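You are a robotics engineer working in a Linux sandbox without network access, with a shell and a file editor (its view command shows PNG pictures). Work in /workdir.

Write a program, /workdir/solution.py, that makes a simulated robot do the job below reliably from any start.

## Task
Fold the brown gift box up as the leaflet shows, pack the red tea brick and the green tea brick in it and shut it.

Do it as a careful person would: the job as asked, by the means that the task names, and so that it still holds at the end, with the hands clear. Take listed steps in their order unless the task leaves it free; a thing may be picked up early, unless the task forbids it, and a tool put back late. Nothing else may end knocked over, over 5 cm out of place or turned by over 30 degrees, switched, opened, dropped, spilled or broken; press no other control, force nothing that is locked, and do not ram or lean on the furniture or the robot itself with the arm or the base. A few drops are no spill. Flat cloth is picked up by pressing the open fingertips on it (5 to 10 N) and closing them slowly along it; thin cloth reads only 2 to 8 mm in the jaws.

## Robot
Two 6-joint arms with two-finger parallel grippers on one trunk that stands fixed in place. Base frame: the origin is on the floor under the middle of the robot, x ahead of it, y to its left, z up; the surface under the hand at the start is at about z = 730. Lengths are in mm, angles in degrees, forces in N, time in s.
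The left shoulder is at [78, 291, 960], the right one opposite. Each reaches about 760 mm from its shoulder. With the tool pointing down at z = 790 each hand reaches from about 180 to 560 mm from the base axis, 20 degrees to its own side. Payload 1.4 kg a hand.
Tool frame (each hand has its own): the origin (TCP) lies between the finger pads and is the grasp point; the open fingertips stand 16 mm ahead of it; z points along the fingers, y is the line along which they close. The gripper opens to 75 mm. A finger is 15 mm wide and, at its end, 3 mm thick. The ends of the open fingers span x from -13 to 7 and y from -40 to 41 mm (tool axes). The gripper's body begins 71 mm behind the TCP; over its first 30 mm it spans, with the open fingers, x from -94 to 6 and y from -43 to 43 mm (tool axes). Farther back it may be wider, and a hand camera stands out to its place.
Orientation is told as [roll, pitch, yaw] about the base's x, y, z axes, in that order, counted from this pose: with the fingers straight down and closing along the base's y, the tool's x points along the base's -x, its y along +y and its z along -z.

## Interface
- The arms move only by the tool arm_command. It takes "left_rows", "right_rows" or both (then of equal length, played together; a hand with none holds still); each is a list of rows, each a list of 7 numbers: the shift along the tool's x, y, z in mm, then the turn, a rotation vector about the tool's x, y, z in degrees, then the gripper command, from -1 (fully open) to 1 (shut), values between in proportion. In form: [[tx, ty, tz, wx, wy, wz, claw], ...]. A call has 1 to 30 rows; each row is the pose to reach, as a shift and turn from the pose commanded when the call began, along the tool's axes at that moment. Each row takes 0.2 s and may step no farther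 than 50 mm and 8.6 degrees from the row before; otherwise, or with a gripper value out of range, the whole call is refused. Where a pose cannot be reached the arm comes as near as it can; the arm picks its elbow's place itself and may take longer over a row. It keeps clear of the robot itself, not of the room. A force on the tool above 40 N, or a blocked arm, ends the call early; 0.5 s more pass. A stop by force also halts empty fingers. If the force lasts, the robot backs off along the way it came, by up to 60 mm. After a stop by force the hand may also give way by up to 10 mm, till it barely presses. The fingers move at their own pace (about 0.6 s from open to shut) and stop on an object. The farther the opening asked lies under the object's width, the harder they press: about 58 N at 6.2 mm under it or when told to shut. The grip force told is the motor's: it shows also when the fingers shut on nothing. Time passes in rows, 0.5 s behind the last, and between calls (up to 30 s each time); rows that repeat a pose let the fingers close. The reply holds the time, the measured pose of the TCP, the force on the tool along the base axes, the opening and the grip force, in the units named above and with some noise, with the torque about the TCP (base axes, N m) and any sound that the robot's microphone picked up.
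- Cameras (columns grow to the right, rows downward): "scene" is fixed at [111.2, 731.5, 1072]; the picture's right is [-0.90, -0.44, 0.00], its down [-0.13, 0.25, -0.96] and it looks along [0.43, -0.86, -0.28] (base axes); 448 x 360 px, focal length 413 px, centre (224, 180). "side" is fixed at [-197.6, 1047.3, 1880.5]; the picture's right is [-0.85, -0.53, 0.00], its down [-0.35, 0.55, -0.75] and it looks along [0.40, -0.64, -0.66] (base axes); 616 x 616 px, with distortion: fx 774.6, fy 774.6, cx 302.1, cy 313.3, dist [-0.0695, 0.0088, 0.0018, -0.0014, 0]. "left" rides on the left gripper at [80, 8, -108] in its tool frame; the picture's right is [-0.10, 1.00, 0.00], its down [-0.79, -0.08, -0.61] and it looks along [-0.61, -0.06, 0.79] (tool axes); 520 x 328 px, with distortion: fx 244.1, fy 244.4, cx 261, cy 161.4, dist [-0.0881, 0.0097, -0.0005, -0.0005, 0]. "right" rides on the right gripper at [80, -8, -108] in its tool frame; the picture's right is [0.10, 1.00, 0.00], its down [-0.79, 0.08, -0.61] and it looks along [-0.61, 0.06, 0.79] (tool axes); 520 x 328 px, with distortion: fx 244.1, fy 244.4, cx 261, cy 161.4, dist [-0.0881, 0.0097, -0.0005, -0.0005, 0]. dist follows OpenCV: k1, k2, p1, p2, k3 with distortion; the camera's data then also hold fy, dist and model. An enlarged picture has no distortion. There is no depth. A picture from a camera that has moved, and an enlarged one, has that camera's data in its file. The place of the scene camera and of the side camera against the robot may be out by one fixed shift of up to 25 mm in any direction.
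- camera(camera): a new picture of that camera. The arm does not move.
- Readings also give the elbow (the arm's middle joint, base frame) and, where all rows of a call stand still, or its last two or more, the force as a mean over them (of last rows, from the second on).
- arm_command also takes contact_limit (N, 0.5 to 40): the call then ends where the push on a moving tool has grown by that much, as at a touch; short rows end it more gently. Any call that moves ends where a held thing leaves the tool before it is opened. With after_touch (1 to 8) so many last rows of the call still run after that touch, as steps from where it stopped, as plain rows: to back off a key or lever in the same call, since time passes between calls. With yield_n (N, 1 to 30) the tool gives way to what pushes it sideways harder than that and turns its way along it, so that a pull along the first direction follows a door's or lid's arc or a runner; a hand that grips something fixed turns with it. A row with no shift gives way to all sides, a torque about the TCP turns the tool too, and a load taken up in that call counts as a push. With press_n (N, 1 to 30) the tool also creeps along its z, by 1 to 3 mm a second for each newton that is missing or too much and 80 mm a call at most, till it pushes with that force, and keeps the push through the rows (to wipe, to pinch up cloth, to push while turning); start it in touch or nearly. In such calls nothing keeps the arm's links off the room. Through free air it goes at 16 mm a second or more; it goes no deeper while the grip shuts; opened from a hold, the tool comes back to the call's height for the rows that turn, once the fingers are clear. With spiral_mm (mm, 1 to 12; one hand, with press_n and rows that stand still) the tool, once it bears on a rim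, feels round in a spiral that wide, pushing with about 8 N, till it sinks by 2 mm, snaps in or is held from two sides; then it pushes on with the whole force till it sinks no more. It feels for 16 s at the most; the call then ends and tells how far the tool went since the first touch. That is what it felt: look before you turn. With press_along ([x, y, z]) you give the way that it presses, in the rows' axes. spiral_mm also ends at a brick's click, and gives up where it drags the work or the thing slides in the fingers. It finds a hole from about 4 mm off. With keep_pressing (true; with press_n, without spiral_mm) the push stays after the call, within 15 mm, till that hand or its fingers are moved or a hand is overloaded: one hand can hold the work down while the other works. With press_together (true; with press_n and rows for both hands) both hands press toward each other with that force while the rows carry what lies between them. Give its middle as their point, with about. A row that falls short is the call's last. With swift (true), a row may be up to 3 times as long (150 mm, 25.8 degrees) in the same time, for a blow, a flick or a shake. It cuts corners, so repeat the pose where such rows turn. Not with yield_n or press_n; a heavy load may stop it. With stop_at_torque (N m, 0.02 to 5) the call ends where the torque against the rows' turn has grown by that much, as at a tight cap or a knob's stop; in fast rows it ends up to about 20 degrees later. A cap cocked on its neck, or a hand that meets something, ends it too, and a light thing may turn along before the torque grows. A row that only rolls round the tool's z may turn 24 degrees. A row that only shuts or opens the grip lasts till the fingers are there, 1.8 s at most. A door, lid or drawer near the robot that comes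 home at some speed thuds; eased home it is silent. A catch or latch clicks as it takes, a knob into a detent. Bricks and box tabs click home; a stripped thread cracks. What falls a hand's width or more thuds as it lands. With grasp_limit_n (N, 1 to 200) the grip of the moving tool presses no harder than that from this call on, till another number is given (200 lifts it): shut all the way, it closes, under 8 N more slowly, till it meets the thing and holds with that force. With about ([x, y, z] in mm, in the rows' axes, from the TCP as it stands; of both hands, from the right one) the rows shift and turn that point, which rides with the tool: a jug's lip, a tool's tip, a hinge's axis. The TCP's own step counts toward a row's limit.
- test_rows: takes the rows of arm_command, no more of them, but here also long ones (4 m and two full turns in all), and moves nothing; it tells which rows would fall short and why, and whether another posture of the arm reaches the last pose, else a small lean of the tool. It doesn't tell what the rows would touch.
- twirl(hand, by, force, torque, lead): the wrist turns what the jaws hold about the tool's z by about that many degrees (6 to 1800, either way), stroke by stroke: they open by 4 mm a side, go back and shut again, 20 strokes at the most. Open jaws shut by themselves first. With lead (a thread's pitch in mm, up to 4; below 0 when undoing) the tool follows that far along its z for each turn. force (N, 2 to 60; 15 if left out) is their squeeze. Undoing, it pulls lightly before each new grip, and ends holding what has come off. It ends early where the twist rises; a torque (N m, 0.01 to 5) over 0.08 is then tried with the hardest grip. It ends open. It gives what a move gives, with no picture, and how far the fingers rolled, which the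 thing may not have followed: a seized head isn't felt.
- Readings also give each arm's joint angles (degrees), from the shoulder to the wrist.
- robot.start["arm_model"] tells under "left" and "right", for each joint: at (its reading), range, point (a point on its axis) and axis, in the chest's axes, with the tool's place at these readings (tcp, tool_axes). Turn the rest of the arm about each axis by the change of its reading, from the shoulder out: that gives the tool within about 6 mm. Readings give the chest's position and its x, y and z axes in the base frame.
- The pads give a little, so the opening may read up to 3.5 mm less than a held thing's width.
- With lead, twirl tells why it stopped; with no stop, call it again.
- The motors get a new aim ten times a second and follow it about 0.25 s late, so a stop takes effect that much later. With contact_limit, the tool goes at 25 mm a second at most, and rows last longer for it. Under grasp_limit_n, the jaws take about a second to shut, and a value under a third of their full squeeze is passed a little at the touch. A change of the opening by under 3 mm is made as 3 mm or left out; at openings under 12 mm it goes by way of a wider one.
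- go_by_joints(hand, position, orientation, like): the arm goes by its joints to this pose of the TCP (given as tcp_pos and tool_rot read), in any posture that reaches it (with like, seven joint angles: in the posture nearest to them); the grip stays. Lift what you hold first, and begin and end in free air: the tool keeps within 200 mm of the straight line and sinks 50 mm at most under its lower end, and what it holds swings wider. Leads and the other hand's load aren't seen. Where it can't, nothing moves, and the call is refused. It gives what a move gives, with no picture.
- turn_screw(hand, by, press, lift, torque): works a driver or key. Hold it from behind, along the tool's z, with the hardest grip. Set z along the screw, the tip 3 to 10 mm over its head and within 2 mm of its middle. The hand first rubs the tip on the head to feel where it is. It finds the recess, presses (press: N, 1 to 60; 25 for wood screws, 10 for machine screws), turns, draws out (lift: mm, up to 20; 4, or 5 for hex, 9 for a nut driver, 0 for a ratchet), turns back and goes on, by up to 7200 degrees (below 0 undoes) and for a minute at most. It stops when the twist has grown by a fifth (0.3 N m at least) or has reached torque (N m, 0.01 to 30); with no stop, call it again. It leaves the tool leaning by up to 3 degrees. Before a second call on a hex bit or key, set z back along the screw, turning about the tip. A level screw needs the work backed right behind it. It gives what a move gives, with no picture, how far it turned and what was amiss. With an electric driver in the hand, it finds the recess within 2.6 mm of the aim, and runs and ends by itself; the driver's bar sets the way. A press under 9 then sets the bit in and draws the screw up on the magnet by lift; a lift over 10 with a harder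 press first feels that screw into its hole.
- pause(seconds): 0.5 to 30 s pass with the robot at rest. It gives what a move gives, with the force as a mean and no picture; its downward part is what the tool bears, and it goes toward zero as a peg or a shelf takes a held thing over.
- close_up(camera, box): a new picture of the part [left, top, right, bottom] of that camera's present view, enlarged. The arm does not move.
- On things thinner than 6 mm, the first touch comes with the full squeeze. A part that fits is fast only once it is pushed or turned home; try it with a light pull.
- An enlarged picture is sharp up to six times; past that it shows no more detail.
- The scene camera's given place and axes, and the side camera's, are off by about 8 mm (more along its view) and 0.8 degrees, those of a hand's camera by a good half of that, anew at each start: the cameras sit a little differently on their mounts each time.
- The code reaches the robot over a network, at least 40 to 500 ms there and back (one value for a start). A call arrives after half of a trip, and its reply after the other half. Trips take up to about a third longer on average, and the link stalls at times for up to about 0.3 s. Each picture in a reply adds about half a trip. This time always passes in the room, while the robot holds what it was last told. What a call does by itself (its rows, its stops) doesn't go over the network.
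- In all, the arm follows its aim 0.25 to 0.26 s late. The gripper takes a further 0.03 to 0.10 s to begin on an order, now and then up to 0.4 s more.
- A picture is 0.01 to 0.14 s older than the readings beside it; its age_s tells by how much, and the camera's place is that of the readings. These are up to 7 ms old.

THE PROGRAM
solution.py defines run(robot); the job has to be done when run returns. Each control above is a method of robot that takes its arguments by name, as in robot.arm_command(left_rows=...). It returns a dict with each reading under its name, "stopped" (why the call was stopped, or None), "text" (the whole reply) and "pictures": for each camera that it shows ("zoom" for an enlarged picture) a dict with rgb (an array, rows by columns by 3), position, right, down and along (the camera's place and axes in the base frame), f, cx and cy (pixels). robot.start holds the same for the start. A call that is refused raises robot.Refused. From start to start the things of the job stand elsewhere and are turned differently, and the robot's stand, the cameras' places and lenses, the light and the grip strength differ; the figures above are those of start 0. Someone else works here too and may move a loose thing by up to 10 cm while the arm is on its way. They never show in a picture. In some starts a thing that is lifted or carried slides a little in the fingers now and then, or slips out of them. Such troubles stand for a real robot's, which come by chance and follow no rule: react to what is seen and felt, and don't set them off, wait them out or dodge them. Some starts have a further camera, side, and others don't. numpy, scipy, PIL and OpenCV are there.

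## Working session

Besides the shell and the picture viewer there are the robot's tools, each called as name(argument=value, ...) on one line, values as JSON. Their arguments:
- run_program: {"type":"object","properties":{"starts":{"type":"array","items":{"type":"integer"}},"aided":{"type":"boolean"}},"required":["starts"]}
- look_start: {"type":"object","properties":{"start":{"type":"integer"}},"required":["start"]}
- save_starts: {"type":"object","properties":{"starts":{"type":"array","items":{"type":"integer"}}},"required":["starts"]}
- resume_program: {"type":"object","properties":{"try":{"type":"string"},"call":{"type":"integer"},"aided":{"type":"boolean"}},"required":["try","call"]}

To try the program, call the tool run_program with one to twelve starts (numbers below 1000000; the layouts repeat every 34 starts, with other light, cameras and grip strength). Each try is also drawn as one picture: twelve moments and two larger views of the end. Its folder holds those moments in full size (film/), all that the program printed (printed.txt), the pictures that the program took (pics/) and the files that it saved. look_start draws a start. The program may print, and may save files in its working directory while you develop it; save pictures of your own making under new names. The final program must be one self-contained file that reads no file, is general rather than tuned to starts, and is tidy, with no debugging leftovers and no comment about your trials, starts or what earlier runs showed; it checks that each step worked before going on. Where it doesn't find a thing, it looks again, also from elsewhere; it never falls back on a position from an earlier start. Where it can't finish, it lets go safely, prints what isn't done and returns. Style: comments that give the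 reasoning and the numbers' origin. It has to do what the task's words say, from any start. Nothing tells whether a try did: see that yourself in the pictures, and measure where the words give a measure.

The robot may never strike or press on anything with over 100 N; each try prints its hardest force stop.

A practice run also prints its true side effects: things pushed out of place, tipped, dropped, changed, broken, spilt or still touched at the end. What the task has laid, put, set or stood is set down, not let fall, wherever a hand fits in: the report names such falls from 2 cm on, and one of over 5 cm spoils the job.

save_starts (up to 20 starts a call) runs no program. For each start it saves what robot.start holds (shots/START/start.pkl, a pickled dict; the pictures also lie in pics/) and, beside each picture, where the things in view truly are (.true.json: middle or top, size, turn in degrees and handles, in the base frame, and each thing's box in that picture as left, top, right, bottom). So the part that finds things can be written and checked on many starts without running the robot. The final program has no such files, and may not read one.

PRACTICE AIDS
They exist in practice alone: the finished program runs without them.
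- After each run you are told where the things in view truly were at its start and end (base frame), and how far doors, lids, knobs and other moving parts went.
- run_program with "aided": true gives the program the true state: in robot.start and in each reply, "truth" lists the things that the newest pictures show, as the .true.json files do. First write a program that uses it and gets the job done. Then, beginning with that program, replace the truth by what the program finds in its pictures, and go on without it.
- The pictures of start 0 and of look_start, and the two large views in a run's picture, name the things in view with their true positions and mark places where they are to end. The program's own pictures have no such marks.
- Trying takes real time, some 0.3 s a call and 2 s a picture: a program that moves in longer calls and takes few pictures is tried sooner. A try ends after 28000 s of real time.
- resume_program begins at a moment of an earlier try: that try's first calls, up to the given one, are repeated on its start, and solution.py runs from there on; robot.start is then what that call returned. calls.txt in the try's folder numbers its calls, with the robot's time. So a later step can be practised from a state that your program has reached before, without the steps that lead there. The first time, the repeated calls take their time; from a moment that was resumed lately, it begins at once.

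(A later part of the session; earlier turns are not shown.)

```bash
cd /workdir && sed -n 286,500p src/f_work.py
```

```text
        self.holds = holding_stances((190, -40 * s), -25 * s) + holding_stances((0, -33 * s), -90 * s, end == 'back')
        passes = (0, 60), (0, 17), (50, 17), (100, 17), (self.FAR, 17), (90, 60)
        self.stances = [Stance([self.at(angle, fin, lean, z) for angle, z in passes], 20, abs(lean) / 4 + (fin < 0),
                               grasp=(fin, lean)) for fin, lean in ((1, 0), (1, -10), (1, 10), (-1, -5), (-1, -14))]

    def at(self, angle, fin, lean, z):
        """The tool pose on the ear at `angle`; fin is 1 if the fingers' fin points away from the crease."""
        way = cos(angle) * self.out + sin(angle) * self.inward
        axes = np.c_[-fin * way, np.cross(Z, fin * way), -Z] @ rot(Y, lean)
        return tool_at(self.corner + (30 if fin > 0 else 39) * way + z * Z, axes)

    def do(self):
        rig, world = self.rig, self.world

        def at(angle, z=17):
            return self.placed(self.at(angle, *self.stance.grasp, z))

        self.hold_down(26)
        first = max(world.angle(self.name), 0) / 2
        rig.travel(self.hand, at(first, 60), 54)
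        rig.look(self.hand)
        self.go(at(first), step=12)
        self.grip_card(50)
        self.go(*map(at, np.linspace(first, self.FAR, 22)), turn=8, hold=3)
        st('ear far', f1(self.tool()[:3, 3] - (inv(world.box()) @ at(self.FAR))[:3, 3]))
        rig.wait(5)
        if not rig.has_card(self.hand):
            raise Again('the ear has slipped out')
        world.expect(self.name, 80, 4)
        world.loosen(Tracker.BOX, 3, 1.5)
        self.go(*map(at, np.linspace(self.FAR, 80, 9)), (at(80), 24), at(80), at(80), at(80, 60),
                step=15, turn=8.2, loose=True, grasp_limit_n=200)
        rig.look(self.hand)
        self.let_up()
        st('ear done')
        if world.angle(self.name) < self.IN:
            raise Again('the ear has sprung back')


FRONT = planar(-66.6, 0, -90)


def front_shapes(*angles):
    return [dict(zip(('front wall', 'wall top', 'inner wall'), shape)) for shape in itertools.product(*angles)]


class FrontEdge(Panel):
    """Pinches the inner wall's edge off the table, so that a finger gets under it."""
    inside, roll = 2, 36  # the inner fingertip stands on the narrow wall top

    def __init__(self):
        super().__init__('inner wall', [planar(-112.3, 0, -90)], 37.4)
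        for stance in self.stances:  # the finger's fin must pass between the ears
            stance.crease.frame = stance.crease.frame @ planar(-15 * stance.crease.flip, 0, 0)

    def passes(self, crease):
        return [crease.tool(5, 0, self.roll, 22), crease.tool(5, 0, 0, 22), crease.tool(0, 70, 0)]

    def do(self):
        for _ in range(4):
            self.approach(self.pinch)
            if self.pinch():
                return
        raise Again('the inner wall does not come off the table')


class FrontUp(Panel):
    """Ploughs under the raised edge, lifts the front wall, and creases the fold at its top.

    Rolled over uncreased, that fold gives too late: the inner wall ends too high for its slots.
    """

    def __init__(self):
        super().__init__('front wall', [FRONT], 83.1)
        for stance in self.stances:
            stance.crease.frame = stance.crease.frame @ planar(-12 * stance.crease.flip, 0, 0)
        self.holds = holding_stances((35, 25), 0) + holding_stances((35, -25), 0)
        self.shapes = front_shapes((0, 14, 30, 45), (0, 25, 54), (0, 14))

    def passes(self, crease):
        return [crease.tool(y, z, self.BITE - 90, -18) for y, z in ((-95, 3), (-95, 30), (-35, 55))] + [
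            crease.tool(-39, 3, 20), crease.tool(-32, 80, 0)]

    def do(self):
        rig, world, crease, width = self.rig, self.world, self.stance.crease, 22
        self.hold_down(22)
        rig.travel(self.hand, self.lower_pad((-105, 30), 36), 36, clear=25)
        rig.look(self.hand, self.shapes)
        y, z = carry(inv(FRONT) @ panel_frames(world.angles())['inner wall'], (-149.7, 0, 0))[1:]
        if z < 2.5:
            rig.done.discard('inner wall')
            raise Again('the inner wall lies flat')
        first = max(np.degrees(np.arctan2(z - 14, -y)), 0.5)  # where the lower finger passes under the edge
        lift = self.feel_table(36)

        def under(angle, reach, width=36, force=0):
            tool = crease.tool(*(on_panel(angle, reach, -1.4) + lift + (0, 1.4)), self.BITE - 90, -width / 2)
            return self.placed(tool, force * X), width

        def upon(angle, roll, force):
            push = crease.frame[:3, :3] @ vec(0, -sin(angle) / 2, -cos(angle)) * force
            return self.placed(crease.tool(*(on_panel(angle, 26, 1.4) + lift), roll, width / 2), push), width

        def clamped(roll, force=12):
            return self.placed(crease.tool(-38, CARD + lift[1], roll), -force * Z)

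        self.go(under(0.5, 92), under(first, 92), under(first, 74), under(first + 8, 68), step=4, hold=0)
        st('ploughed')
        self.go(*[under(angle, 64, force=angle / 16) for angle in np.linspace(min(first + 16, 72), 72, 6)], step=8, hold=5)
        st('raised')
        self.go(under(55, 60, 28), under(50, 26, width), step=7, hold=0)
        st('deep')
        self.go(upon(35, -20, 3), upon(17, -8, 10), upon(0, 0, 18), step=4, turn=3, hold=2)
        st('bent', f1(crease.where(self.tool(), rig.width(self.hand) / 2) - lift))
        self.go((clamped(0), 0), hold=4, grasp_limit_n=45)
        st('clamped', f1(crease.where(self.tool()) - lift))
        self.go(clamped(20), turn=4, hold=15)
        st('creased', f1(crease.where(self.tool()) - lift))
        for name, angle in front_shapes([14], [54], [14])[0].items():
            world.expect(name, angle, 6)
        self.go(clamped(-12, 4), (clamped(-12, 4), 36), clamped(-12, 4),
                *[self.placed(crease.tool(*tip)) for tip in ((-34, 25, -5), (-30, 80, 0))], step=12, loose=True, grasp_limit_n=200)
        rig.look(self.hand, self.shapes)
        self.let_up()
        st('front up')
        if world.angle('wall top') + world.angle('inner wall') < 40:
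            raise Again('the fold at the top of the front wall is not creased')


class FrontRoll(Work):
    """Stands the front wall up with the outer finger and rolls the inner wall down with the inner one."""
    name = 'tabs'
    LEAN, WIDE = -42, 64

    def __init__(self):
        creases = [Crease(FRONT, flip, lean) for flip in (1, -1) for lean in (0, -10, 10, -20, 20)]
        self.stances = [Stance([self.behind(c, 10, 20), self.behind(c, 90)] + [self.at(c, 100)[0], c.tool(4, 3, 0)],
                               45, abs(c.lean) / 4, crease=c) for c in creases]
        self.holds = holding_stances((45, 30), 0) + holding_stances((45, -30), 0)
        self.shapes = front_shapes([90], [81], [99]) + front_shapes((14, 30, 45, 60), (35, 55), (14, 40, 65))

    def behind(self, crease, angle, back=0):
        """The pose with the outer finger behind the top of the front wall."""
        tip = on_panel(angle, 31, -1.4) if angle > 90 + self.LEAN else (
            on_panel(angle, 39, -1.4) + 8 * vec(-sin(self.LEAN), -cos(self.LEAN)))
        return crease.tool(tip[0] - back, max(tip[1], 2.5), self.LEAN, -self.WIDE / 2)

    @staticmethod
    def at(crease, turn):
        """Pose and opening with the inner wall turned so far from straight up, the front wall upright."""
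        top = min(turn - 12, 88)
        y, z = (vec(0, 40.4) + 6.7 * vec(sin(top), cos(top)) + np.interp(turn, (90, 135), (25, 30)) * vec(sin(turn), cos(turn))
                + CARD / 2 * vec(-cos(turn), sin(turn)))
        roll = np.interp(turn, (62, 90, 135), (-42, -27, -6))
        width = (y + CARD / 2) / cos(roll)
        return crease.tool(y, z, roll, width / 2), width

    def do(self):
        rig, world, crease, stop = self.rig, self.world, self.stance.crease, 15

        def outer():
            return crease.where(self.tool(), -rig.width(self.hand) / 2)

        def behind(angle, force):
            return self.placed(shifted(self.behind(crease, angle), felt), force * X)

        def at(turn):
            M, width = self.at(crease, turn)
            force = np.interp(turn, (62, 95, 150), (stop - 2, 8, 6)), 0, -np.interp(turn, (62, 95, 180), (0, 6, 3))
            return self.placed(shifted(M, felt), force), width

        self.hold_down(22)
        rig.travel(self.hand, self.placed(crease.tool(-58, 60, self.LEAN, -self.WIDE / 2)), self.WIDE)
        rig.look(self.hand, self.shapes)
        clicks = rig.clicks
        felt = self.touch(crease.tool(-54, 2, self.LEAN, -self.WIDE / 2)) * Z
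        first = world.angle('front wall')
        self.go(*[behind(angle, stop * angle / 90) for angle in np.linspace(first, 90, 9)], step=6, hold=4)
        st('stood', stop, f1(outer()), f1(felt))
        self.go(at(62), hold=2)
        st('ready', f1(crease.where(self.tool(), rig.width(self.hand) / 2)), f1(outer()))
        for first in (65, 105):
            self.go(*map(at, np.linspace(first, first + 30, 6)), step=4, turn=3, hold=0, loose=True)
            st(f'turn{first + 30}', f1(crease.where(self.tool(), rig.width(self.hand) / 2)), f1(outer()))

        def down(width, force):
            return self.placed(shifted(crease.tool(-1.4, CARD, 0, -width / 2), felt), (6, 0, -force))

        self.go((down(30, 8), 30), step=3, hold=2, loose=True)
        st('down', f1(crease.where(self.tool(), rig.width(self.hand) / 2)), f1(outer()))
        self.go(down(30, 3), (down(26, 3), 0), down(9, 3), step=2.5, hold=5, grasp_limit_n=50)
        st('squeezed', f1(outer()))
        self.go((self.placed(crease.tool(3, 10, 0)), 40), hold=2, loose=True, grasp_limit_n=200)
        st('opened')
        self.go(self.placed(crease.tool(3, 60, 0)), step=15, loose=True)
        for name, angle in self.shapes[0].items():
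            world.expect(name, angle, 3)
        rig.look(self.hand, self.shapes)
        for y in (4.5, 7, 2):  # the wall top lies between -1.4 and 8.1
            if rig.clicks >= clicks + 2 or world.angle('front wall') < 80:
                break
            top = crease.tool(y, 42, 0)
            self.go((self.placed(shifted(top, 12 * Z)), 0))
            top = shifted(top, self.touch(top) * Z)
            self.go(self.placed(top, -24 * Z), step=2.5, hold=3)
            st('pressed')
            self.go(self.placed(shifted(top, 20 * Z)), step=10)
        self.let_up()
        st('rolled')
        if world.angle('front wall') < 80:
            raise Again('the front wall does not lock')


BACK = planar(66.7, 0, 90)
```

```bash
cd /workdir && cat src/g_pack.py; cat dev/dbg.py; cat src/b_arm.py | sed -n 1,200p
```

```text
# ---------------------------------------------------------------- the bricks
BRICK_HAND = {'red': 'left', 'green': 'right'}
GRASPS = [Stance([tool_at((0, 0, z), rot(Y, lean) @ DOWN) for z in (7, 70)], OPEN, abs(lean) / 5)
          for lean in (0, -12, 12, -24, 24)]
BRICK_RIM = np.array([(x, y, 0) for x in (-42, -21, 0, 21, 42) for y in (-24, 24)], float)


def see_brick(rig, pictures, colour):
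    """The brick's pose from the picture that shows it best, or None. The leaflet's drawings lie beyond `far`."""
    fits = [fit_brick(picture, rig.world.camera(picture), hull, TABLE + 1)
            for picture in pictures for hull in picture.bricks[colour]]
    log('  brick', colour, [(f0(M[:2, 3]), round(heading(M)), round(float(misfit), 1)) for M, misfit in fits])
    fits = [(M, misfit) for M, misfit in fits if misfit < 4 and 120 < M[0, 3] < rig.far]
    return min(fits, key=lambda fit: fit[1])[0] if fits else None


def find_brick(rig, colour):
    """Looks for a brick from high above, over one part of the table after the other."""
    hand = BRICK_HAND[colour]
    for x, y, turn in ((290, 300, 0), (290, 420, 25), (290, 150, -20), (380, 300, 0), (230, 300, 0)):
        rig.travel(hand, tool_at((x, y * SIGN[hand], 960), rot(Z, turn * SIGN[hand]) @ DOWN), OPEN)
        seen = see_brick(rig, [rig.picture(hand), rig.picture('scene')], colour)
        if seen is not None:
            return seen
    raise Stuck(f'the {colour} brick is not in sight')


def bring_brick(rig, colour, plan, arrive=lambda place: place):
    """Carries a brick along the way that plan(brick) gives with the grasp, and sets it down at arrive(its end)."""
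    hand = BRICK_HAND[colour]
    for _ in range(6):
        if rig.bricks[colour] is None:
            rig.bricks[colour] = find_brick(rig, colour)
        grasp, way = plan(rig.bricks[colour])
        rig.travel(hand, way[0] @ grasp.poses[1], OPEN)
        seen = rig.bricks[colour] = see_brick(rig, [rig.picture(hand)], colour)
        if seen is None:
            continue
        if abs(wrap(heading(seen) - heading(way[0]))) > 90:
            seen = seen @ HALF_TURN
        if np.linalg.norm(seen[:2, 3] - way[0][:2, 3]) > 25 or abs(wrap(heading(seen) - heading(way[0]))) > 15:
            continue
        rig.go(hand, seen @ shifted(grasp.poses[0], 28 * Z), seen @ grasp.poses[0], step=12)
        rig.grip(hand, 0, 35)
        st('brick gripped')
        held = inv(seen) @ rig.true(hand)

        def holding():
            return abs(rig.width(hand) - BRICK[1]) < 6

        def set_down(place):
            goal = place @ held
            rig.go(hand, shifted(goal, (rig.aim(hand)[2, 3] - goal[2, 3]) * Z), shifted(goal, 8 * Z), step=10, hold=0)
            rig.go(hand, shifted(goal, -3 * Z), step=3, hold=2)
            st('set down')
            rig.bricks[colour] = place if holding() else None

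        rig.bricks[colour] = None
        try:
            if holding():
                rig.go(hand, *(way[1:-1] @ held), step=25, turn=8)
            if holding():
                set_down(arrive(way[-1]))
        except Again as trouble:
            log('  brick trouble', trouble)
            if holding():  # it is taken back the way it came
                nearest = np.linalg.norm((way[:-1] @ held - rig.true(hand))[:, :2, 3], axis=1).argmin()
                rig.go(hand, *(way[max(nearest, 1):0:-1] @ held), step=20, turn=8)
                set_down(seen)
                raise
        here = rig.true(hand)
        rig.go(hand, (here, 60), here, here, shifted(here, 70 * Z), loose=True, grasp_limit_n=200)
        if rig.bricks[colour] is not None:
            return
        log('  lost the brick')
        rig.bricks[colour] = see_brick(rig, [rig.picture(hand)], colour)
    raise Stuck(f'the {colour} brick cannot be carried')


def brick_way(start, corners, goal, height):
    """Brick poses from start by way of the corners to goal. It has turned before it is half way."""
    points = np.array([start[:2, 3], *corners, goal[:2, 3]])
    gone = np.r_[0, np.cumsum(np.linalg.norm(np.diff(points, axis=0), axis=1))]
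    poses = []
    for t in np.linspace(0, 1, 25):
        x, y = (np.interp(t * gone[-1], gone, points[:, i]) for i in (0, 1))
        poses.append(pose(between(start, goal, min(1, 3 * t))[:3, :3], (x, y, TABLE + height(x, y))))
    return np.array([start, *poses, goal]), gone[-1]


class Park(Work):
    """Sets a brick aside, so that the box can be turned and the hands can lean beside it."""

    def __init__(self, colour):
        self.name, self.colour, self.hands, self.stances = f'room where the {colour} brick lay', colour, (BRICK_HAND[colour],), ()

    def plan(self, brick):
        rig, found = self.rig, []
        goal = planar(np.clip(400, rig.near + 60, rig.far - 60), 440 * SIGN[self.hand], 20 * SIGN[self.hand], TABLE)
        for start, end in itertools.product((brick, brick @ HALF_TURN), (goal, goal @ HALF_TURN)):
            way = brick_way(start, [], end, lambda x, y: 14)[0]
            turn = abs(wrap(heading(end) - heading(start)))
            found += [(margins(self.hand, grasp, way[::3], rig.far)[0].min() - turn / 90, grasp, way) for grasp in GRASPS]
        return max(found, key=lambda option: option[0])[1:]

    def do(self):
        bring_brick(self.rig, self.colour, self.plan)


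class Pack(Work):
    """Sets a brick down in its half of the box, lengthwise from front to back."""

    def __init__(self, colour):
        self.name, self.colour, self.hands = colour + ' tea brick', colour, (BRICK_HAND[colour],)
        self.stances = []
        # With its fin toward the raised lid, the hand must lean away from it to clear the wings.
        for turn, grasp in ((180, GRASPS[0]), (0, GRASPS[1]), (0, GRASPS[3])):
            place = planar(2, 33 * SIGN[self.hands[0]], turn, CARD)
            self.stances.append(Stance(place @ grasp.poses, 55, grasp.cost, place=place, grasp=grasp))

    def suits(self, boxes, rig):
        """The raised lid must not stand between the brick and its place."""
        brick = rig.bricks[self.colour]
        brick = REST[self.hands[0]] if brick is None else brick
        return ((brick[:3, 3] - boxes[..., :3, 3]) * boxes[..., :3, 0]).sum(-1) < 60

    def plan(self, brick):
        """The best grasp and way into the box. It keeps low, so that a brick that slips doesn't fall far."""
        rig, box = self.rig, self.world.box()
        card, other, found = cKDTree(self.world.rim()[0]), rig.balls(OTHER[self.hand]), []

        def low(x, y):
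            x, y, _ = carry(inv(box), (x, y, 0))
            return np.interp(max(abs(x) - 67, abs(y) - 82), (65, 110), (49, 14))

        routes = [[], [(-130, 0)]] + [corners for y in (150, -150) for corners in ([(0, y)], [(230, y), (0, y)])]
        for stance, start, corners in itertools.product(self.stances, (brick, brick @ HALF_TURN), routes):
            way, length = brick_way(start, [carry(box, (*c, 0))[:2] for c in corners], box @ stance.place, low)
            margin, balls = margins(self.hand, Stance(stance.grasp.poses[:1], 55), way, rig.far)
            rim = BRICK_RIM @ np.swapaxes(way[2:-1, :3, :3], 1, 2) + way[2:-1, None, :3, 3]
            gaps = ((card.query(balls[1:-1])[0] - RADII).min() / 2, gap_between(balls[:, 0], other).min() / 2,
                    2 * card.query(rim)[0].min(), (way[:, 0, 3].min() - rig.near + 20) / 4)
            found.append((min(margin.min(), *gaps, 8) - length / 200 - stance.cost / 2, stance.grasp, way, corners))
        best = max(found, key=lambda option: option[0])
        log('  pack plan', round(best[0], 1), best[3:])
        return best[1:3]

    def arrive(self, place):
        """Into the box the brick goes by a fresh look."""
        in_box = inv(self.world.box()) @ place
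        self.rig.look(self.hand)
        return self.world.box() @ in_box

    def do(self):
        rig, world = self.rig, self.world
        for _ in range(3):
            bring_brick(rig, self.colour, self.plan, self.arrive)
            rig.look(self.hand)
            seen = see_brick(rig, [rig.last_picture], self.colour)
            st('packed')
            if seen is None:  # the walls or the fingers hide too much of it; it was let go on the base
                return
            rig.bricks[self.colour] = seen
            rim = carry(inv(world.box()) @ seen, BRICK_RIM) * (1, SIGN[self.hand], 1)
            if -56 < rim[:, 0].min() and rim[:, 0].max() < 64 and 0 < rim[:, 1].min() and rim[:, 1].max() < 73:
                return
        raise Stuck(f'the {self.name} does not lie in its place')


# ---- development harness
import pickle, copy, sys, os, time, resource
WALL = float(open('/workdir/dev/wall.txt').read())
LOG = open('log.txt', 'a')
def log(*a):
    print(*a, file=LOG); LOG.flush()
f1 = lambda v: '[' + ' '.join('%.1f' % x for x in v) + ']'
f0 = lambda v: '[' + ' '.join('%.0f' % x for x in v) + ']'
ab = lambda k: ''.join(w[0] for w in k.split()).upper() if k != 'lid' else 'LID'
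T0 = time.time()
class Dev:
    truth = {}; calls = 0; rig = None; saved = []; shown = {}
class OutOfTime(Exception): pass
class Proxy:
    def __init__(s, robot):
        s._r = robot; s.start = robot.start; s.Refused = robot.Refused; s.note(robot.start)
    def note(s, r):
        for t in r.get('truth', []): Dev.truth[t['name'].replace('brown gift box', 'box').replace('box ', '')] = t
        if 'left_tcp_pos' in r:
            extra = [l[:160] for l in r['text'].split('\n') if l and not l.startswith(('time', 'left_', 'right_', 'chest', 'left joints', 'right joints')) and 'as much as was asked' not in l and 'stops so far' not in l]
            if extra and Dev.calls: log('  #', Dev.calls, extra)
        return r
    def __getattr__(s, name):
        def call(**k):
            if time.time() > WALL: log('WALL', Dev.calls); raise OutOfTime()
            r = getattr(s._r, name)(**k); Dev.calls += 1
            return s.note(r)
        return call
def st(tag, *more):
    rig = Dev.rig; w = rig.world; tr = Dev.truth; s = ''
    for h in HANDS:
        if rig.read(h)[2, 3] < 830 and abs(rig.read(h)[1, 3]) < 410 or rig.width(h) < 70:
            s += f" {h[0]}:F{f0(w.box()[:3, :3].T @ rig.force(h))} w{rig.width(h)} g{rig.reply[h + '_grasp_force']:.0f}"
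    if 'box' in tr:
        b = tr['box']; now = {k: t['now'] for k, t in tr.items() if 'now' in t}
        s += f" B{f0(b['centre'][:2])}{wrap(b['yaw'] + 90):.0f}{' tilt%d' % b['tilt'] if b['tilt'] else ''}"
        s += ''.join(f" {ab(k)}={a:.0f}" for k, a in now.items() if abs(a - Dev.shown.get(k, 0)) > 0.7); Dev.shown.update({k: a for k, a in now.items() if abs(a - Dev.shown.get(k, 0)) > 0.7})
    log(f"{tag} c{Dev.calls} t{rig.reply['time']:.0f}" + s, *more)
def snap(v): Dev.rig.robot.camera(camera=v)
_look = Rig.look
def look(self, viewer, *a, **k):
    w = self.world; tr = Dev.truth; met = -1
    try:
        met = _look(self, viewer, *a, **k)
    finally:
        off = ''.join(f" {ab(n)}={w.angle(n):.0f}/{tr[n]['now']:.0f}" for n in HINGES if n in tr and abs(w.angle(n) - tr[n]['now']) > 4)
        log(f"  look {viewer} c{Dev.calls} met{met:.2f} box{f1(w.x[:3])} err{f1(w.x[Tracker.VIEWER[viewer]])}{off}")
    return met
Rig.look = look
_picture = Rig.picture
def picture(self, viewer):
    p = _picture(self, viewer); os.makedirs('seen', exist_ok=True)
    pickle.dump(dict(x=self.world.x, P=self.world.P, tint=self.tint[viewer], place=p.place, pivot=p.pivot, hidden=np.packbits(p.hidden), viewer=viewer, truth=Dev.truth), open(f'seen_{Dev.calls:04d}.pkl', 'wb'))
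    return p
Rig.picture = picture
def mark(name, **more):
    """a moment that a later try can resume from"""
    rig = Dev.rig
    Dev.saved.append(dict(name=name, calls=Dev.calls, time=rig.reply['time'], truth=dict(Dev.truth), x=rig.world.x.copy(), P=rig.world.P.copy(), more=more,
                          rig=copy.deepcopy({k: v for k, v in rig.__dict__.items() if k not in ('robot', 'world', 'last_picture')})))
    pickle.dump(Dev.saved, open('marks.pkl', 'wb')); log(f'== mark {name} call {Dev.calls} t{rig.reply["time"]:.0f} wall{time.time() - T0:.0f} cpu{time.process_time():.0f} mb{resource.getrusage(0).ru_maxrss >> 10}')
def begin(robot):
    """the rig, fresh or as it was at the mark of an earlier try that this try resumes; and that mark's name"""
    import glob
    rig = Dev.rig = _Rig.__new__(_Rig)
    t = robot.start.get('time', 0)
    if t:
        for f in sorted(glob.glob('/workdir/runs/*/marks.pkl'), reverse=True):
            marks = pickle.load(open(f, 'rb'))
            hit = [i for i, m in enumerate(marks) if abs(m['time'] - t) < 1.0 and np.allclose(m['rig']['reply']['left_tcp_pos'] + m['rig']['reply']['right_tcp_pos'], robot.start['left_tcp_pos'] + robot.start['right_tcp_pos'], atol=3)]
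            if hit:
                m = marks[hit[-1]]; Dev.saved = marks[:hit[-1] + 1]; Dev.truth.update(m['truth']); rig.__init__(Proxy(robot)); Dev.calls = m['calls']
                rig.__dict__.update(copy.deepcopy(m['rig'])); rig.world.x, rig.world.P = m['x'].copy(), m['P'].copy(); rig.wanted = dict(rig.command); Dev.shown.clear()
                log('resumed', f, m['name']); return rig, m['name']
        raise RuntimeError('no mark at %s' % t)
    rig.__init__(Proxy(robot))
    return rig, None

_run, _Rig = run, Rig
def run(robot):
    global Rig, survey
    rig, at = begin(robot)
    Rig = lambda robot: rig
    if at:
        survey = lambda rig: None; rig.done = set(rig.done); rig.deadline = robot.start['time'] + PATIENCE
    try: _run(robot)
    except OutOfTime: pass
# ---------------------------------------------------------------- the arms
# Link lengths and joint ranges are those of robot.start["arm_model"]: a yaw joint, three
# parallel pitch joints, and two wrist joints that meet in one point.
HANDS = ('left', 'right')
SIGN = {'left': 1, 'right': -1}
OTHER = {'left': 'right', 'right': 'left'}
UPPER, FORE, LINK, ELBOW_BEND = 264.0, 252.2, 73.7, 13.8
WRIST = vec(-44, 0, -166.6)
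JOINT_LOW = vec(-148, -88, -999, -88, 2, -118)
JOINT_HIGH = vec(173, 118, 175, 88, 178, 118)
STIFFNESS = vec(250, 400, 200, 25, 25, 8.5)  # N m / rad: motor torque over each joint's lag
DOWN = np.diag([-1.0, 1.0, -1.0])  # tool axes with the fingers straight down
TIP = 16.0  # the fingertips lie this far ahead of the TCP


def shoulder(hand):
    return vec(60, 300 * SIGN[hand], 960)


def tool_at(point, R, side=0.0):
    """The tool pose with axes R whose fingertip, `side` mm along the tool's y, is at point."""
    return pose(R, np.asarray(point, float) - R @ vec(0, side, TIP))


def solve_arm(hand, M):
    """Joint angles, slack (degrees to the nearest limit) and link points for a stack of tool poses."""
    R = M[..., :3, :3]
    wrist = M[..., :3, 3] + R @ WRIST
    d = wrist - shoulder(hand)
    out = unit(d * vec(1, 1, 0))
    across = np.cross(Z, out)
    pitch = np.arctan2((R[..., 2] * out).sum(-1), R[..., 2, 2]) % (2 * np.pi)
    link = np.sin(pitch)[..., None] * out + np.cos(pitch)[..., None] * Z
    normal = np.cross(across, link)
    top, root = wrist - LINK * link, shoulder(hand) + 20 * out
    r, u = ((top - root) * out).sum(-1), (top - root)[..., 2]
    span = np.hypot(r, u)
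    bend = np.arccos(np.clip((span ** 2 - UPPER ** 2 - FORE ** 2) / (2 * UPPER * FORE), -1, 1))
    lift = np.arctan2(r, u) - np.arctan2(FORE * np.sin(bend), UPPER + FORE * np.cos(bend))
    q = np.degrees(np.stack([
        -SIGN[hand] * np.arctan2(d[..., 1], d[..., 0]), lift, bend, pitch - lift - bend,
        np.arcsin(np.clip((R[..., 2] * across).sum(-1), -1, 1)),
        np.arctan2((R[..., 1] * normal).sum(-1), (R[..., 0] * normal).sum(-1))], -1))
    q = q + vec(0, 0, ELBOW_BEND, -ELBOW_BEND, 90, 0)
    slack = np.minimum(np.minimum(q - JOINT_LOW, JOINT_HIGH - q).min(-1), (UPPER + FORE - span) / 2)
    elbow = root + UPPER * (np.sin(lift)[..., None] * out + np.cos(lift)[..., None] * Z)
    return q, slack, np.stack([root, elbow, top, wrist, wrist - 55 * normal], -2)


def forward(hand, q):
    """Tool pose, joint axes and joint points for joint angles as solve_arm gives them."""
    out = vec(cos(q[0]), -SIGN[hand] * sin(q[0]), 0)
    across = np.cross(Z, out)

    def way(deg):
        return sin(deg) * out + cos(deg) * Z

    root = shoulder(hand) + 20 * out
    elbow = root + UPPER * way(q[1])
    top = elbow + FORE * way(q[1] + q[2] - ELBOW_BEND)
    link = way(q[1] + q[2] + q[3])
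    wrist = top + LINK * link
    normal = np.cross(across, link)
    z = sin(q[4]) * link - cos(q[4]) * across
    x = cos(q[5]) * normal - sin(q[5]) * np.cross(z, normal)
    R = np.c_[x, np.cross(z, x), z]
    return (pose(R, wrist - R @ WRIST), np.array([-SIGN[hand] * Z, across, across, across, -normal, -z]),
            np.array([shoulder(hand), root, elbow, top, wrist, wrist]))


def loaded(hand, M, force):
    """What to command so that the soft arm rests at M while its fingertips push with force."""
    if not np.any(force):
        return M
    q = solve_arm(hand, M)[0]
    rest, axes, points = forward(hand, q)
    torque = (axes * np.cross((carry(M, TIP * Z) - points) / 1000, force)).sum(1)
    return forward(hand, q + np.degrees(torque / STIFFNESS))[0] @ inv(rest) @ M


# The gripper as balls in the tool frame: x, y (for each side), z, radius, rides on a finger.
_GRIPPER = np.array([(x, s * y, z, r, s * rides) for s in (1, -1) for x, y, z, r, rides in (
    (-4, 2, -8, 11, 1), (-10, 5, -34, 16, 1), (-36, 5, -32, 14, 1), (-10, 9, -58, 16, 1), (-80, 9, -62, 16, 1),
    (-16, 20, -74, 23, 0), (-46, 20, -74, 23, 0), (-76, 20, -74, 23, 0))] + [
    (-45, 0, -115, 34, 0), (-45, 0, -150, 34, 0), (-45, 0, -180, 34, 0),
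    (85, 0, -123, 25, 0), (45, 0, -120, 12, 0), (15, 0, -120, 12, 0)], float)
# The links as balls: weights of (shoulder, elbow, forearm's end, wrist, wrist motor), radius.
_LINKS = np.array([(0, 0, 0, 0, 1, 38), (0, 0, .5, .5, 0, 38), (0, 0, 1, 0, 0, 42), (0, .25, .75, 0, 0, 40),
                   (0, .5, .5, 0, 0, 40), (0, .75, .25, 0, 0, 40), (0, 1, 0, 0, 0, 50)], float)
RADII = np.r_[_GRIPPER[:, 3], _LINKS[:, 5]]


def arm_balls(hand, M, width):
    """Slack and ball centres (base frame) for a stack of tool poses."""
    _, slack, points = solve_arm(hand, M)
    local = _GRIPPER[:, :3] + width / 2 * _GRIPPER[:, 4:] * Y
    gripper = local @ np.swapaxes(M[..., :3, :3], -1, -2) + M[..., None, :3, 3]
    return slack, np.concatenate([gripper, _LINKS[:, :5] @ points], -2)


def gap_between(a, b):
    """Least gap between each arm posture of the stack a and all postures of the stack b."""
    b, rb = b.reshape(-1, 3), np.tile(RADII, b.size // (3 * len(RADII)))
    d = np.sqrt(np.maximum((a * a).sum(-1)[..., None] + (b * b).sum(-1) - 2 * a @ b.T, 0))
    return (d - RADII[:, None] - rb).min((-1, -2))
```

```bash
cd /workdir && cat dev/seg.py; python3 dev/seg.py 048 1,2,4,9,13 'WORK tabs' '== mark tabs|AGAIN' 1 200
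```

```text
"""seg.py RUN starts(comma) 'from-regex' 'to-regex' [nth] [width]"""
import sys,re
run,starts,a,b=sys.argv[1:5]; nth=int(sys.argv[5]) if len(sys.argv)>5 else 0; W=int(sys.argv[6]) if len(sys.argv)>6 else 170
for s in starts.split(','):
    L=open(f'/workdir/runs/{int(run):03d}_start{s}/log.txt').read().split('\n')
    idx=[i for i,l in enumerate(L) if re.search(a,l)]
    if len(idx)<=nth: continue
    print('-----',s)
    for l in L[idx[nth]:]:
        l=re.sub(r' g\d+','',l); l=re.sub(r' wall\d+ cpu.*','',l); l=re.sub(r' err\[.*?\]','',l) if '-e' not in sys.argv else l
        l=l.replace('(the readings are from after the stop); the commanded pose is now the measured one','').replace('-0 ','0 ').replace('-0]','0]')
        print(l[:W])
        if l is not L[idx[nth]] and re.search(b,l) and not re.search(a,l): break
----- 9
WORK tabs right 11
  look left c323 met0.77 box[398.2 -153.4 119.1] FW=47/52 WT=56/40 IW=48/64 LFE=78/83 RFE=78/82
hold c328 t812 l:F[6 0 18] w0.0 B[391 -141]119
  look right c330 met0.78 box[398.5 -153.3 119.3] WT=55/40 IW=49/64 LFE=79/83 RFE=77/82
touch 1.5 [2.6 1.8 0.0] [4.4 3.0 0.2] [-2 -1 4]
stood c336 t830 l:F[8 0 22] w0.0 r:F[-13 -2 1] w64.3 B[393 -138]122 tilt2 LS=82 RFE=96 IW=62 BW=2 WT=48 FW=91 LFE=96 15 [1.2 20.9] [0.0 0.0 0.2]
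ready c337 t831 l:F[7 0 20] w0.0 r:F[-6 0 1] w37.7 B[393 -134]124 tilt4 BW=4 [32.0 50.2] [3.8 25.2]
  # 338 ['stopped in row 9 (right hand): the held thing left the tool; the commanded pose is now the measured one']
  # 339 ['stopped in row 5 (left hand): the force on the tool passed its limit at 51 N ']
AGAIN c339 t836 l:F[3 2 12] w0.0 r:F[-1 -1 0] w37.1 B[394 -134]124 tilt2 RFE=89 IW=70 BW=2 WT=51 FW=86 LFE=89 tabs stopped in row 5 (left hand): the force on the tool passed its limit at 51 N (the rea
```

```bash
cd /workdir && python3 dev/seg.py 048 1,3,4,5,7,11 'WORK front wall' '== mark front wall|AGAIN' 1 200
```

```text
----- 1
WORK front wall right 12
  look left c255 met0.63 box[406.3 -132.8 114.9] RS=85/81
hold c257 t616 l:F[9 4 25] w0.0 B[410 -130]116
  look right c259 met0.74 box[405.8 -132.9 114.8] RS=85/81
touch 4 [3.2 4.0 0.0] [0.2 1.4 2.5] [1 -4 9]
ploughed c264 t632 l:F[4 2 20] w0.0 r:F[-2 -1 -1] w35.9 B[412 -133]116 LFE=86 FW=76 WT=7 IW=17 RFE=86
raised c265 t636 l:F[5 2 20] w0.0 r:F[-3 -1 -1] w35.9 B[412 -133]116 LFE=91 FW=91 WT=9 IW=21 RFE=91
deep c266 t638 l:F[5 3 20] w0.0 r:F[-8 1 14] w22.3 B[412 -133]116 LFE=145 LS=71 FW=103 IW=16 RFE=151 RS=72
  # 267 ['stopped in row 15 (right hand): the force on the tool passed its limit at 40 N (the readings are from after the stop); the commanded pose is now the measured on']
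AGAIN c267 t642 l:F[5 2 10] w0.0 r:F[-1 -2 8] w23.5 B[413 -133]116 LFE=169 LS=53 FW=115 WT=96 IW=15 RFE=169 RS=53 front wall stopped in row 15 (right hand): the force on the tool passed its limit at 4
----- 3
WORK front wall left 12
  look right c226 met0.89 box[404.6 18.4 -101.7] RBE=-6/1
hold c228 t592 r:F[6 -3 27] w0.0 B[398 15]-103
  look left c230 met0.72 box[404.5 18.3 -101.8] RBE=-7/1
touch -4 [1.0 -3.0 -0.0] [-0.0 0.7 -0.6] [-1 2 7]
ploughed c238 t610 l:F[-5 2 -1] w36.3 r:F[6 -3 27] w0.0 B[399 16]-102 WT=2 IW=17
raised c239 t615 l:F[-4 2 3] w36.1 r:F[6 -2 26] w0.0 B[399 16]-102 RFE=83 LFE=84 RS=82 LS=84 FW=61 WT=10 IW=29
deep c240 t618 l:F[-2 0 1] w22.4 r:F[6 -2 26] w0.0 B[399 16]-102 RFE=82 LFE=82 FW=48 WT=1 IW=16
bent c241 t622 l:F[-3 2 19] w22.9 r:F[5 -2 26] w0.0 B[399 16]-102 FW=5 WT=54 IW=29 [-26.7 2.5]
clamped c242 t624 l:F[-2 0 12] w2.4 r:F[6 -2 26] w0.0 B[399 16]-102 FW=0 WT=85 IW=8 [-44.5 1.8]
creased c243 t629 l:F[-3 1 13] w2.5 r:F[6 -2 26] w0.0 B[399 16]-102 FW=2 WT=98 IW=12 [-44.6 5.0]
  look left c245 met0.63 box[404.6 18.4 -101.8] RBE=-6/1
front up c246 t637 l:F[0 0 -1] w36.5 r:F[-1 1 -1] w0.0 B[397 14]-102 FW=18 WT=55 IW=13
== mark front wall call 246 t637
----- 7
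WORK front wall left 12
  look right c255 met0.55 box[409.5 134.1 -116.4] WT=29/21 IW=3/15 LS=85/80 LFE=76/82
hold c257 t627 r:F[7 -3 21] w0.0 B[423 164]-118
  look left c259 met0.61 box[409.6 134.3 -116.4] WT=29/21 IW=4/15 LS=85/80 LFE=77/82
touch 4 [2.5 -1.6 0.0] [1.3 -1.8 -1.3] [-1 0 6]
ploughed c264 t644 l:F[-2 1 0] w36.0 r:F[5 -3 18] w0.0 B[425 166]-118 FW=43
raised c265 t648 l:F[-2 0 0] w36.2 r:F[5 -2 19] w0.0 B[425 166]-117 LFE=84 FW=66 WT=22 RFE=83
deep c266 t650 l:F[-1 0 1] w22.2 r:F[4 -1 18] w0.0 B[425 166]-117 LFE=82 FW=43 WT=21 RFE=81 RS=79
bent c267 t655 l:F[2 2 28] w22.7 r:F[4 -2 17] w0.0 B[425 167]-117 FW=51 WT=22 [-5.9 -1.1]
clamped c268 t657 l:F[4 2 30] w3.4 r:F[3 -2 17] w0.0 B[426 168]-117 LFE=87 FW=79 WT=3 LS=79 IW=9 RFE=86 RS=78 [-10.4 2.4]
  # 269 ['stopped in row 6 (left hand): the force on the tool passed its limit at 45 N ']
AGAIN c269 t658 l:F[2 0 15] w2.9 r:F[2 -1 5] w0.0 B[427 168]-117 LFE=104 FW=94 WT=1 LS=76 IW=10 RFE=106 RS=77 front wall stopped in row 6 (left hand): the force on the tool passed its limit at 45 N (t
```

```bash
cd /workdir && python3 dev/seg.py 048 1,2,4,5,9,11,13,19,32 'WORK tabs' '== mark tabs|AGAIN' 0 200 | grep -v "look \|^hold\|^touch"
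```

```text
----- 2
WORK tabs left 12
stood c316 t721 l:F[-10 1 -2] w64.3 r:F[5 -4 18] w0.0 B[409 150]-116 tilt1 LFE=102 RS=77 RFE=101 LS=80 RBE=-5 FW=92 WT=44 BW=1 15 [3.7 28.4] [0.0 0.0 1.9]
ready c317 t723 l:F[-6 -2 1] w42.7 r:F[5 -1 17] w0.0 B[408 139]-114 LFE=82 RS=73 RFE=80 RBE=-4 FW=61 WT=41 IW=58 [31.5 56.5] [-1.0 28.8]
turn95 c318 t726 l:F[-6 1 11] w41.6 r:F[4 0 18] w0.0 B[408 139]-114 LFE=86 RS=74 RFE=99 LS=80 RBE=-6 FW=76 WT=29 IW=71 [43.0 46.2] [5.9 27.3]
turn135 c319 t729 l:F[-2 -2 18] w37.8 r:F[3 0 20] w0.0 B[408 139]-114 LFE=98 RS=78 RFE=115 FW=92 WT=-11 IW=107 [50.2 30.4] [13.1 23.5]
down c320 t731 l:F[-1 -1 36] w37.1 r:F[3 2 18] w0.0 B[408 139]-114 LFE=108 RS=80 RFE=117 RBE=-6 FW=93 WT=-12 IW=110 [51.3 18.9] [14.3 15.7]
squeezed c321 t735 l:F[2 -3 34] w36.4 r:F[3 1 17] w0.0 B[408 139]-114 LFE=102 RFE=111 FW=89 WT=-9 IW=111 [9.3 16.1]
opened c322 t736 l:F[0 -1 0] w40.3 r:F[3 0 15] w0.0 B[408 139]-114 LFE=82 RS=79 RFE=81 RBE=-2 FW=57 WT=4 IW=64
pressed c332 t751 l:F[-4 0 4] w2.0 r:F[3 0 16] w0.0 B[408 139]-114 FW=11 WT=16 IW=72 BW=0
pressed c340 t763 l:F[-4 0 3] w2.0 r:F[4 -1 16] w0.0 B[408 139]-114 RS=79 FW=14 IW=70
pressed c351 t779 l:F[-4 0 3] w2.0 r:F[4 -1 16] w0.0 B[408 139]-114 FW=2 WT=19 IW=77
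rolled c353 t783 l:F[0 0 0] w1.8 r:F[0 0 -1] w0.0 B[396 130]-115 tilt1 FW=33 WT=6 IW=51
== mark tabs call 353 t783
----- 4
WORK tabs left 12
stood c242 t571 l:F[-8 3 -2] w64.8 r:F[4 -1 19] w0.0 B[435 174]-73 tilt1 LFE=98 RFE=98 LS=82 RS=82 FW=91 WT=52 15 [1.0 29.5] [-0.0 -0.0 -0.7]
ready c243 t572 l:F[-4 2 -1] w38.1 r:F[3 0 17] w0.0 B[437 171]-75 tilt2 RFE=98 WT=54 IW=15 BW=2 [32.5 56.9] [3.9 31.7]
turn95 c244 t576 l:F[-8 2 9] w37.4 r:F[3 0 17] w0.0 B[437 171]-75 LFE=100 RFE=100 WT=60 IW=32 BW=1 [37.1 42.3] [3.4 26.0]
turn135 c245 t578 l:F[-5 3 13] w31.1 r:F[4 -1 18] w0.0 B[437 171]-75 LFE=95 RFE=95 LS=84 RS=84 WT=54 IW=76 [33.1 26.4] [2.3 22.6]
  # 246 ['stopped in row 2 (left hand): the held thing left the tool; the commanded pose is now the measured one']
down c247 t582 l:F[-6 1 9] w28.3 r:F[4 -2 21] w0.0 B[437 171]-75 LFE=91 RFE=91 LS=88 RS=88 FW=89 WT=85 IW=64 [30.2 4.9] [1.9 4.5]
squeezed c248 t585 l:F[-3 3 8] w8.4 r:F[5 -2 21] w0.0 B[437 171]-75 LFE=90 RFE=90 FW=90 WT=72 IW=108 [2.1 5.6]
opened c249 t586 l:F[0 2 0] w40.2 r:F[5 -2 21] w0.0 B[437 171]-75 WT=77 IW=102
  # 257 ['heard: click, click']
pressed c258 t598 l:F[0 4 20] w0.0 r:F[4 -1 20] w0.0 B[437 171]-75 WT=89 IW=90
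rolled c260 t602 l:F[1 1 -1] w0.0 r:F[0 1 -1] w0.0 B[437 171]-75 FW=89
== mark tabs call 260 t602
----- 5
WORK tabs left 14
stood c234 t502 l:F[-9 1 -1] w64.6 r:F[6 1 21] w0.0 B[387 8]-104 tilt1 RFE=97 RS=81 FW=92 WT=45 BW=1 LFE=98 LS=81 15 [2.2 27.6] [-0.0 -0.0 -2.7]
ready c235 t504 l:F[-14 0 5] w39.4 r:F[6 1 22] w0.0 B[387 6]-104 RFE=82 FW=60 WT=14 IW=91 LFE=82 [19.7 50.0] [-11.3 25.8]
turn95 c236 t507 l:F[-10 -2 12] w38.4 r:F[5 1 21] w0.0 B[387 6]-105 RFE=94 RS=82 FW=73 WT=23 IW=89 LFE=91 [29.4 39.9] [-5.9 24.7]
  # 237 ['stopped in row 7 (left hand): the held thing left the tool; the commanded pose is now the measured one']
turn135 c238 t511 l:F[-5 -1 3] w30.9 r:F[6 1 25] w0.0 B[387 6]-105 RFE=89 RS=88 FW=84 WT=41 IW=98 LFE=89 LS=88 [28.9 18.5] [-1.9 15.6]
  # 239 ['stopped in row 4 (left hand): the held thing left the tool; the commanded pose is now the measured one']
down c240 t515 l:F[-7 2 12] w29.9 r:F[8 1 24] w0.0 B[387 6]-105 RFE=90 RS=85 FW=89 WT=55 IW=89 LS=87 [29.2 3.8] [-0.7 3.6]
squeezed c241 t518 l:F[-6 -2 9] w8.5 r:F[7 1 24] w0.0 B[387 6]-105 RS=88 FW=90 WT=63 IW=117 LFE=90 LS=87 [-0.5 4.3]
opened c242 t519 l:F[2 2 0] w39.4 r:F[6 1 24] w0.0 B[387 7]-105 RFE=89 FW=84 WT=54 IW=84 LFE=89
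rolled c245 t523 l:F[1 1 0] w39.4 r:F[0 -1 0] w0.0 B[387 6]-104 RFE=82 RS=81 FW=50 WT=30 IW=63 LFE=82 LS=85
AGAIN c245 t523 l:F[1 1 0] w39.4 r:F[0 -1 0] w0.0 B[387 6]-104 tabs the front wall does not lock
----- 9
WORK tabs right 12
stood c300 t745 l:F[3 -3 18] w0.0 r:F[-9 -1 0] w64.3 B[389 -142]118 LS=81 RFE=101 WT=48 FW=92 RS=78 LFE=101 15 [2.7 25.5] [-0.0 -0.0 -2.6]
ready c301 t746 l:F[3 -3 17] w0.0 r:F[-4 1 0] w37.7 B[388 -141]118 tilt1 IW=25 BW=1 WT=45 LFE=104 [32.5 53.2] [4.2 28.3]
turn95 c302 t750 l:F[3 -1 19] w0.0 r:F[-9 0 12] w37.4 B[388 -141]118 RFE=100 IW=51 WT=41 [36.6 40.2] [3.0 23.8]
  # 303 ['stopped in row 7 (right hand): the held thing left the tool; the commanded pose is now the measured one']
turn135 c304 t755 l:F[1 -1 16] w0.0 r:F[-5 0 9] w29.9 B[388 -140]118 LS=82 RFE=89 IW=95 BW=0 FW=88 RS=82 LFE=89 [30.3 18.9] [0.6 15.9]
down c305 t757 l:F[4 3 17] w0.0 r:F[-5 0 8] w29.6 B[388 -140]118 LS=84 IW=98 WT=45 RS=84 [30.1 -1.1] [0.5 -1.3]
squeezed c306 t761 l:F[4 3 19] w0.0 r:F[-4 -1 4] w8.5 B[388 -140]118 LS=87 RFE=90 IW=121 WT=58 FW=91 RS=87 LFE=90 [1.1 -0.8]
opened c307 t762 l:F[2 0 16] w0.0 r:F[2 -1 -1] w39.8 B[388 -140]118 RFE=88 IW=72 WT=54 FW=81 LFE=88
rolled c310 t769 l:F[-3 -1 0] w0.0 r:F[0 0 0] w39.4 B[389 -140]119 LS=85 RFE=82 IW=64 WT=40 FW=52 RS=82 LFE=83
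AGAIN c310 t769 l:F[-3 -1 0] w0.0 r:F[0 0 0] w39.4 B[389 -140]119 tabs the front wall does not lock
----- 11
WORK tabs right 12
stood c264 t562 l:F[4 2 22] w0.0 r:F[-7 -2 -2] w64.8 B[424 -167]74 tilt1 RFE=98 WT=50 FW=91 RS=82 LFE=98 BW=1 LS=81 15 [0.7 31.6] [0.0 0.0 1.0]
ready c265 t563 l:F[4 1 20] w0.0 r:F[-4 0 -1] w38.1 B[427 -165]76 tilt2 IW=14 WT=53 LFE=99 [31.4 58.6] [2.9 33.5]
turn95 c266 t566 l:F[5 1 20] w0.0 r:F[-7 0 8] w37.8 B[427 -165]76 RFE=102 IW=32 WT=58 LFE=101 LS=82 [36.9 44.7] [3.0 27.9]
  # 267 ['stopped in row 7 (right hand): the held thing left the tool; the commanded pose is now the measured one']
turn135 c268 t570 l:F[5 2 25] w0.0 r:F[-4 0 4] w29.0 B[427 -165]76 RFE=94 IW=60 WT=77 FW=91 RS=87 LFE=94 LS=87 [32.0 22.5] [3.2 19.3]
down c269 t573 l:F[5 2 24] w0.0 r:F[-5 1 6] w29.0 B[427 -165]76 RFE=90 WT=88 FW=88 RS=88 LFE=90 LS=88 [31.6 4.2] [2.6 3.8]
squeezed c270 t576 l:F[5 1 24] w0.0 r:F[-1 -4 8] w8.4 B[427 -165]76 IW=110 WT=70 FW=90 LS=88 [3.0 5.0]
opened c271 t577 l:F[5 1 24] w0.0 r:F[0 -1 -1] w39.5 B[427 -165]76 IW=108
pressed c280 t588 l:F[5 1 23] w0.0 r:F[0 -3 21] w0.0 B[427 -166]76 IW=106
pressed c289 t599 l:F[5 1 23] w0.0 r:F[0 -4 23] w0.0 B[427 -166]76 RS=88
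pressed c297 t609 l:F[5 2 22] w0.0 r:F[-1 -4 22] w0.0 B[427 -166]76 IW=105
rolled c299 t613 l:F[-1 -2 -1] w0.0 r:F[-1 0 -1] w0.0 B[426 -166]75 RFE=84 IW=62 WT=54 FW=52 RS=86 LFE=82 BW=0 LS=84
== mark tabs call 299 t613
----- 13
WORK tabs right 12
stood c216 t505 l:F[5 2 21] w0.0 r:F[-8 -3 -1] w64.1 B[430 -175]75 RFE=98 RS=81 FW=92 WT=50 LFE=99 LS=82 15 [2.4 30.8] [0.0 0.0 0.1]
ready c217 t507 l:F[5 1 20] w0.0 r:F[-4 0 -1] w37.4 B[432 -173]76 tilt1 RFE=100 WT=54 IW=14 BW=2 LFE=100 [32.4 58.0] [4.3 33.3]
turn95 c218 t510 l:F[5 1 22] w0.0 r:F[-8 -2 9] w37.1 B[432 -173]76 RFE=101 WT=56 IW=35 BW=1 LFE=101 [38.5 44.5] [5.3 27.8]
  # 219 ['stopped in row 7 (right hand): the held thing left the tool; the commanded pose is now the measured one']
turn135 c220 t514 l:F[6 2 24] w0.0 r:F[-4 0 5] w29.3 B[432 -173]76 RFE=93 RS=87 FW=90 WT=74 IW=62 LFE=93 LS=87 [34.8 22.7] [5.7 19.0]
down c221 t516 l:F[5 2 23] w0.0 r:F[-4 1 6] w29.3 B[432 -173]76 RFE=89 RS=88 FW=88 WT=87 LFE=89 LS=88 [34.6 2.9] [5.3 2.3]
squeezed c222 t520 l:F[5 2 23] w0.0 r:F[0 -5 7] w8.4 B[432 -173]76 RS=88 FW=90 WT=71 IW=110 LS=88 [5.5 3.3]
opened c223 t521 l:F[5 2 23] w0.0 r:F[0 -1 -1] w39.4 B[432 -173]76 IW=108
pressed c231 t533 l:F[5 1 23] w0.0 r:F[0 -1 16] w0.0 B[432 -174]76 RFE=87 RS=90 FW=57 WT=56 IW=68 LFE=87 LS=90
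pressed c241 t546 l:F[5 1 22] w0.0 r:F[0 -3 23] w0.0 B[432 -174]76 FW=56 WT=54 IW=71
pressed c249 t557 l:F[4 2 22] w0.0 r:F[1 -1 15] w0.0 B[432 -175]76 FW=55
rolled c251 t560 l:F[0 0 0] w0.0 r:F[-1 -1 -1] w0.0 B[431 -174]76 RFE=82 RS=84 FW=52 IW=62 BW=0 LFE=83 LS=84
== mark tabs call 251 t560
----- 19
WORK tabs right 10
stood c257 t600 l:F[5 -2 22] w0.0 r:F[-13 -2 -1] w64.9 B[411 -144]126 tilt4 BW=4 RBE=-3 RS=63 LS=68 RFE=114 FW=47 WT=128 LFE=120 IW=50 15 [-4.9 23.9] [0.0 0.0 1.0]
ready c258 t602 l:F[5 -2 22] w0.0 r:F[-7 -1 -2] w38.5 B[408 -140]127 tilt5 BW=5 LBE=3 RBE=-1 LS=52 LFE=99 [27.8 51.5] [-1.6 26.7]
turn95 c259 t604 l:F[5 -1 20] w0.0 r:F[-7 -2 -1] w38.4 B[407 -140]127 tilt4 LBE=1 RBE=-2 RFE=115 FW=48 WT=126 LFE=101 IW=51 [32.4 33.7] [-2.6 18.0]
turn135 c260 t606 l:F[4 -1 21] w0.0 r:F[-10 -3 -1] w31.7 B[407 -140]127 tilt4 BW=4 RBE=-3 LS=52 RFE=119 FW=53 WT=120 LFE=106 IW=57 [24.5 15.8] [-7.1 13.2]
down c261 t610 l:F[6 -1 21] w0.0 r:F[-8 0 5] w31.0 B[407 -140]127 BW=1 RFE=122 FW=56 WT=115 LFE=111 IW=62 [21.8 1.1] [-9.2 2.2]
  # 262 ['heard: click, click']
squeezed c262 t613 l:F[5 -1 20] w0.0 r:F[-1 -1 3] w8.3 B[407 -141]126 LS=54 RFE=124 FW=87 WT=96 LFE=119 IW=86 [7.5 3.2]
  # 263 ['heard: click, click']
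opened c263 t614 l:F[5 -1 21] w0.0 r:F[-1 -1 -1] w40.3 B[407 -141]126 RS=64 LS=57 RFE=106 FW=55 WT=111 LFE=100 IW=70
rolled c266 t619 l:F[1 0 -2] w0.0 r:F[1 0 -1] w40.3 B[407 -141]126 LID=0 RBE=-4 RS=65 LS=60 RFE=98 FW=42 WT=116 LFE=92 IW=65
== mark tabs call 266 t619
----- 32
WORK tabs left 14
stood c283 t645 l:F[-9 1 0] w64.2 r:F[6 1 22] w0.0 B[430 11]-107 RS=80 RFE=102 LS=79 FW=92 WT=48 LFE=100 15 [2.3 28.9] [-0.0 -0.0 -1.2]
ready c284 t647 l:F[-10 2 2] w42.4 r:F[7 1 22] w0.0 B[430 9]-108 BW=1 RFE=82 LS=80 FW=61 WT=57 LFE=84 IW=50 [24.5 52.5] [-8.8 26.3]
turn95 c285 t650 l:F[-7 0 7] w39.0 r:F[6 1 22] w0.0 B[430 8]-108 RS=88 RFE=91 LS=88 FW=70 WT=54 LFE=91 IW=66 [32.2 40.0] [-3.5 24.3]
  # 286 ['stopped in row 7 (left hand): the held thing left the tool; the commanded pose is now the measured one']
  # 287 ['stopped in row 1 (left hand): the held thing left the tool; the commanded pose is now the measured one']
turn135 c288 t655 l:F[-5 -2 -1] w28.9 r:F[7 3 25] w0.0 B[430 9]-108 RFE=89 FW=87 WT=75 LFE=89 IW=73 [32.4 17.5] [3.7 14.5]
down c289 t658 l:F[-5 2 15] w28.9 r:F[6 2 23] w0.0 B[430 9]-108 RFE=90 FW=88 WT=78 LFE=90 IW=71 [32.8 5.0] [3.9 4.6]
squeezed c290 t661 l:F[-3 2 11] w8.6 r:F[7 2 24] w0.0 B[430 8]-109 FW=90 WT=68 IW=112 [4.0 5.9]
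opened c291 t662 l:F[1 0 0] w39.8 r:F[6 1 23] w0.0 B[430 9]-109 RFE=89 FW=87 LFE=89 IW=85
rolled c294 t667 l:F[0 1 -1] w39.5 r:F[0 0 -1] w0.0 B[430 11]-108 RS=80 RFE=82 LS=85 FW=50 WT=42 LFE=83 IW=60
AGAIN c294 t667 l:F[0 1 -1] w39.5 r:F[0 0 -1] w0.0 B[430 11]-108 tabs the front wall does not lock
```

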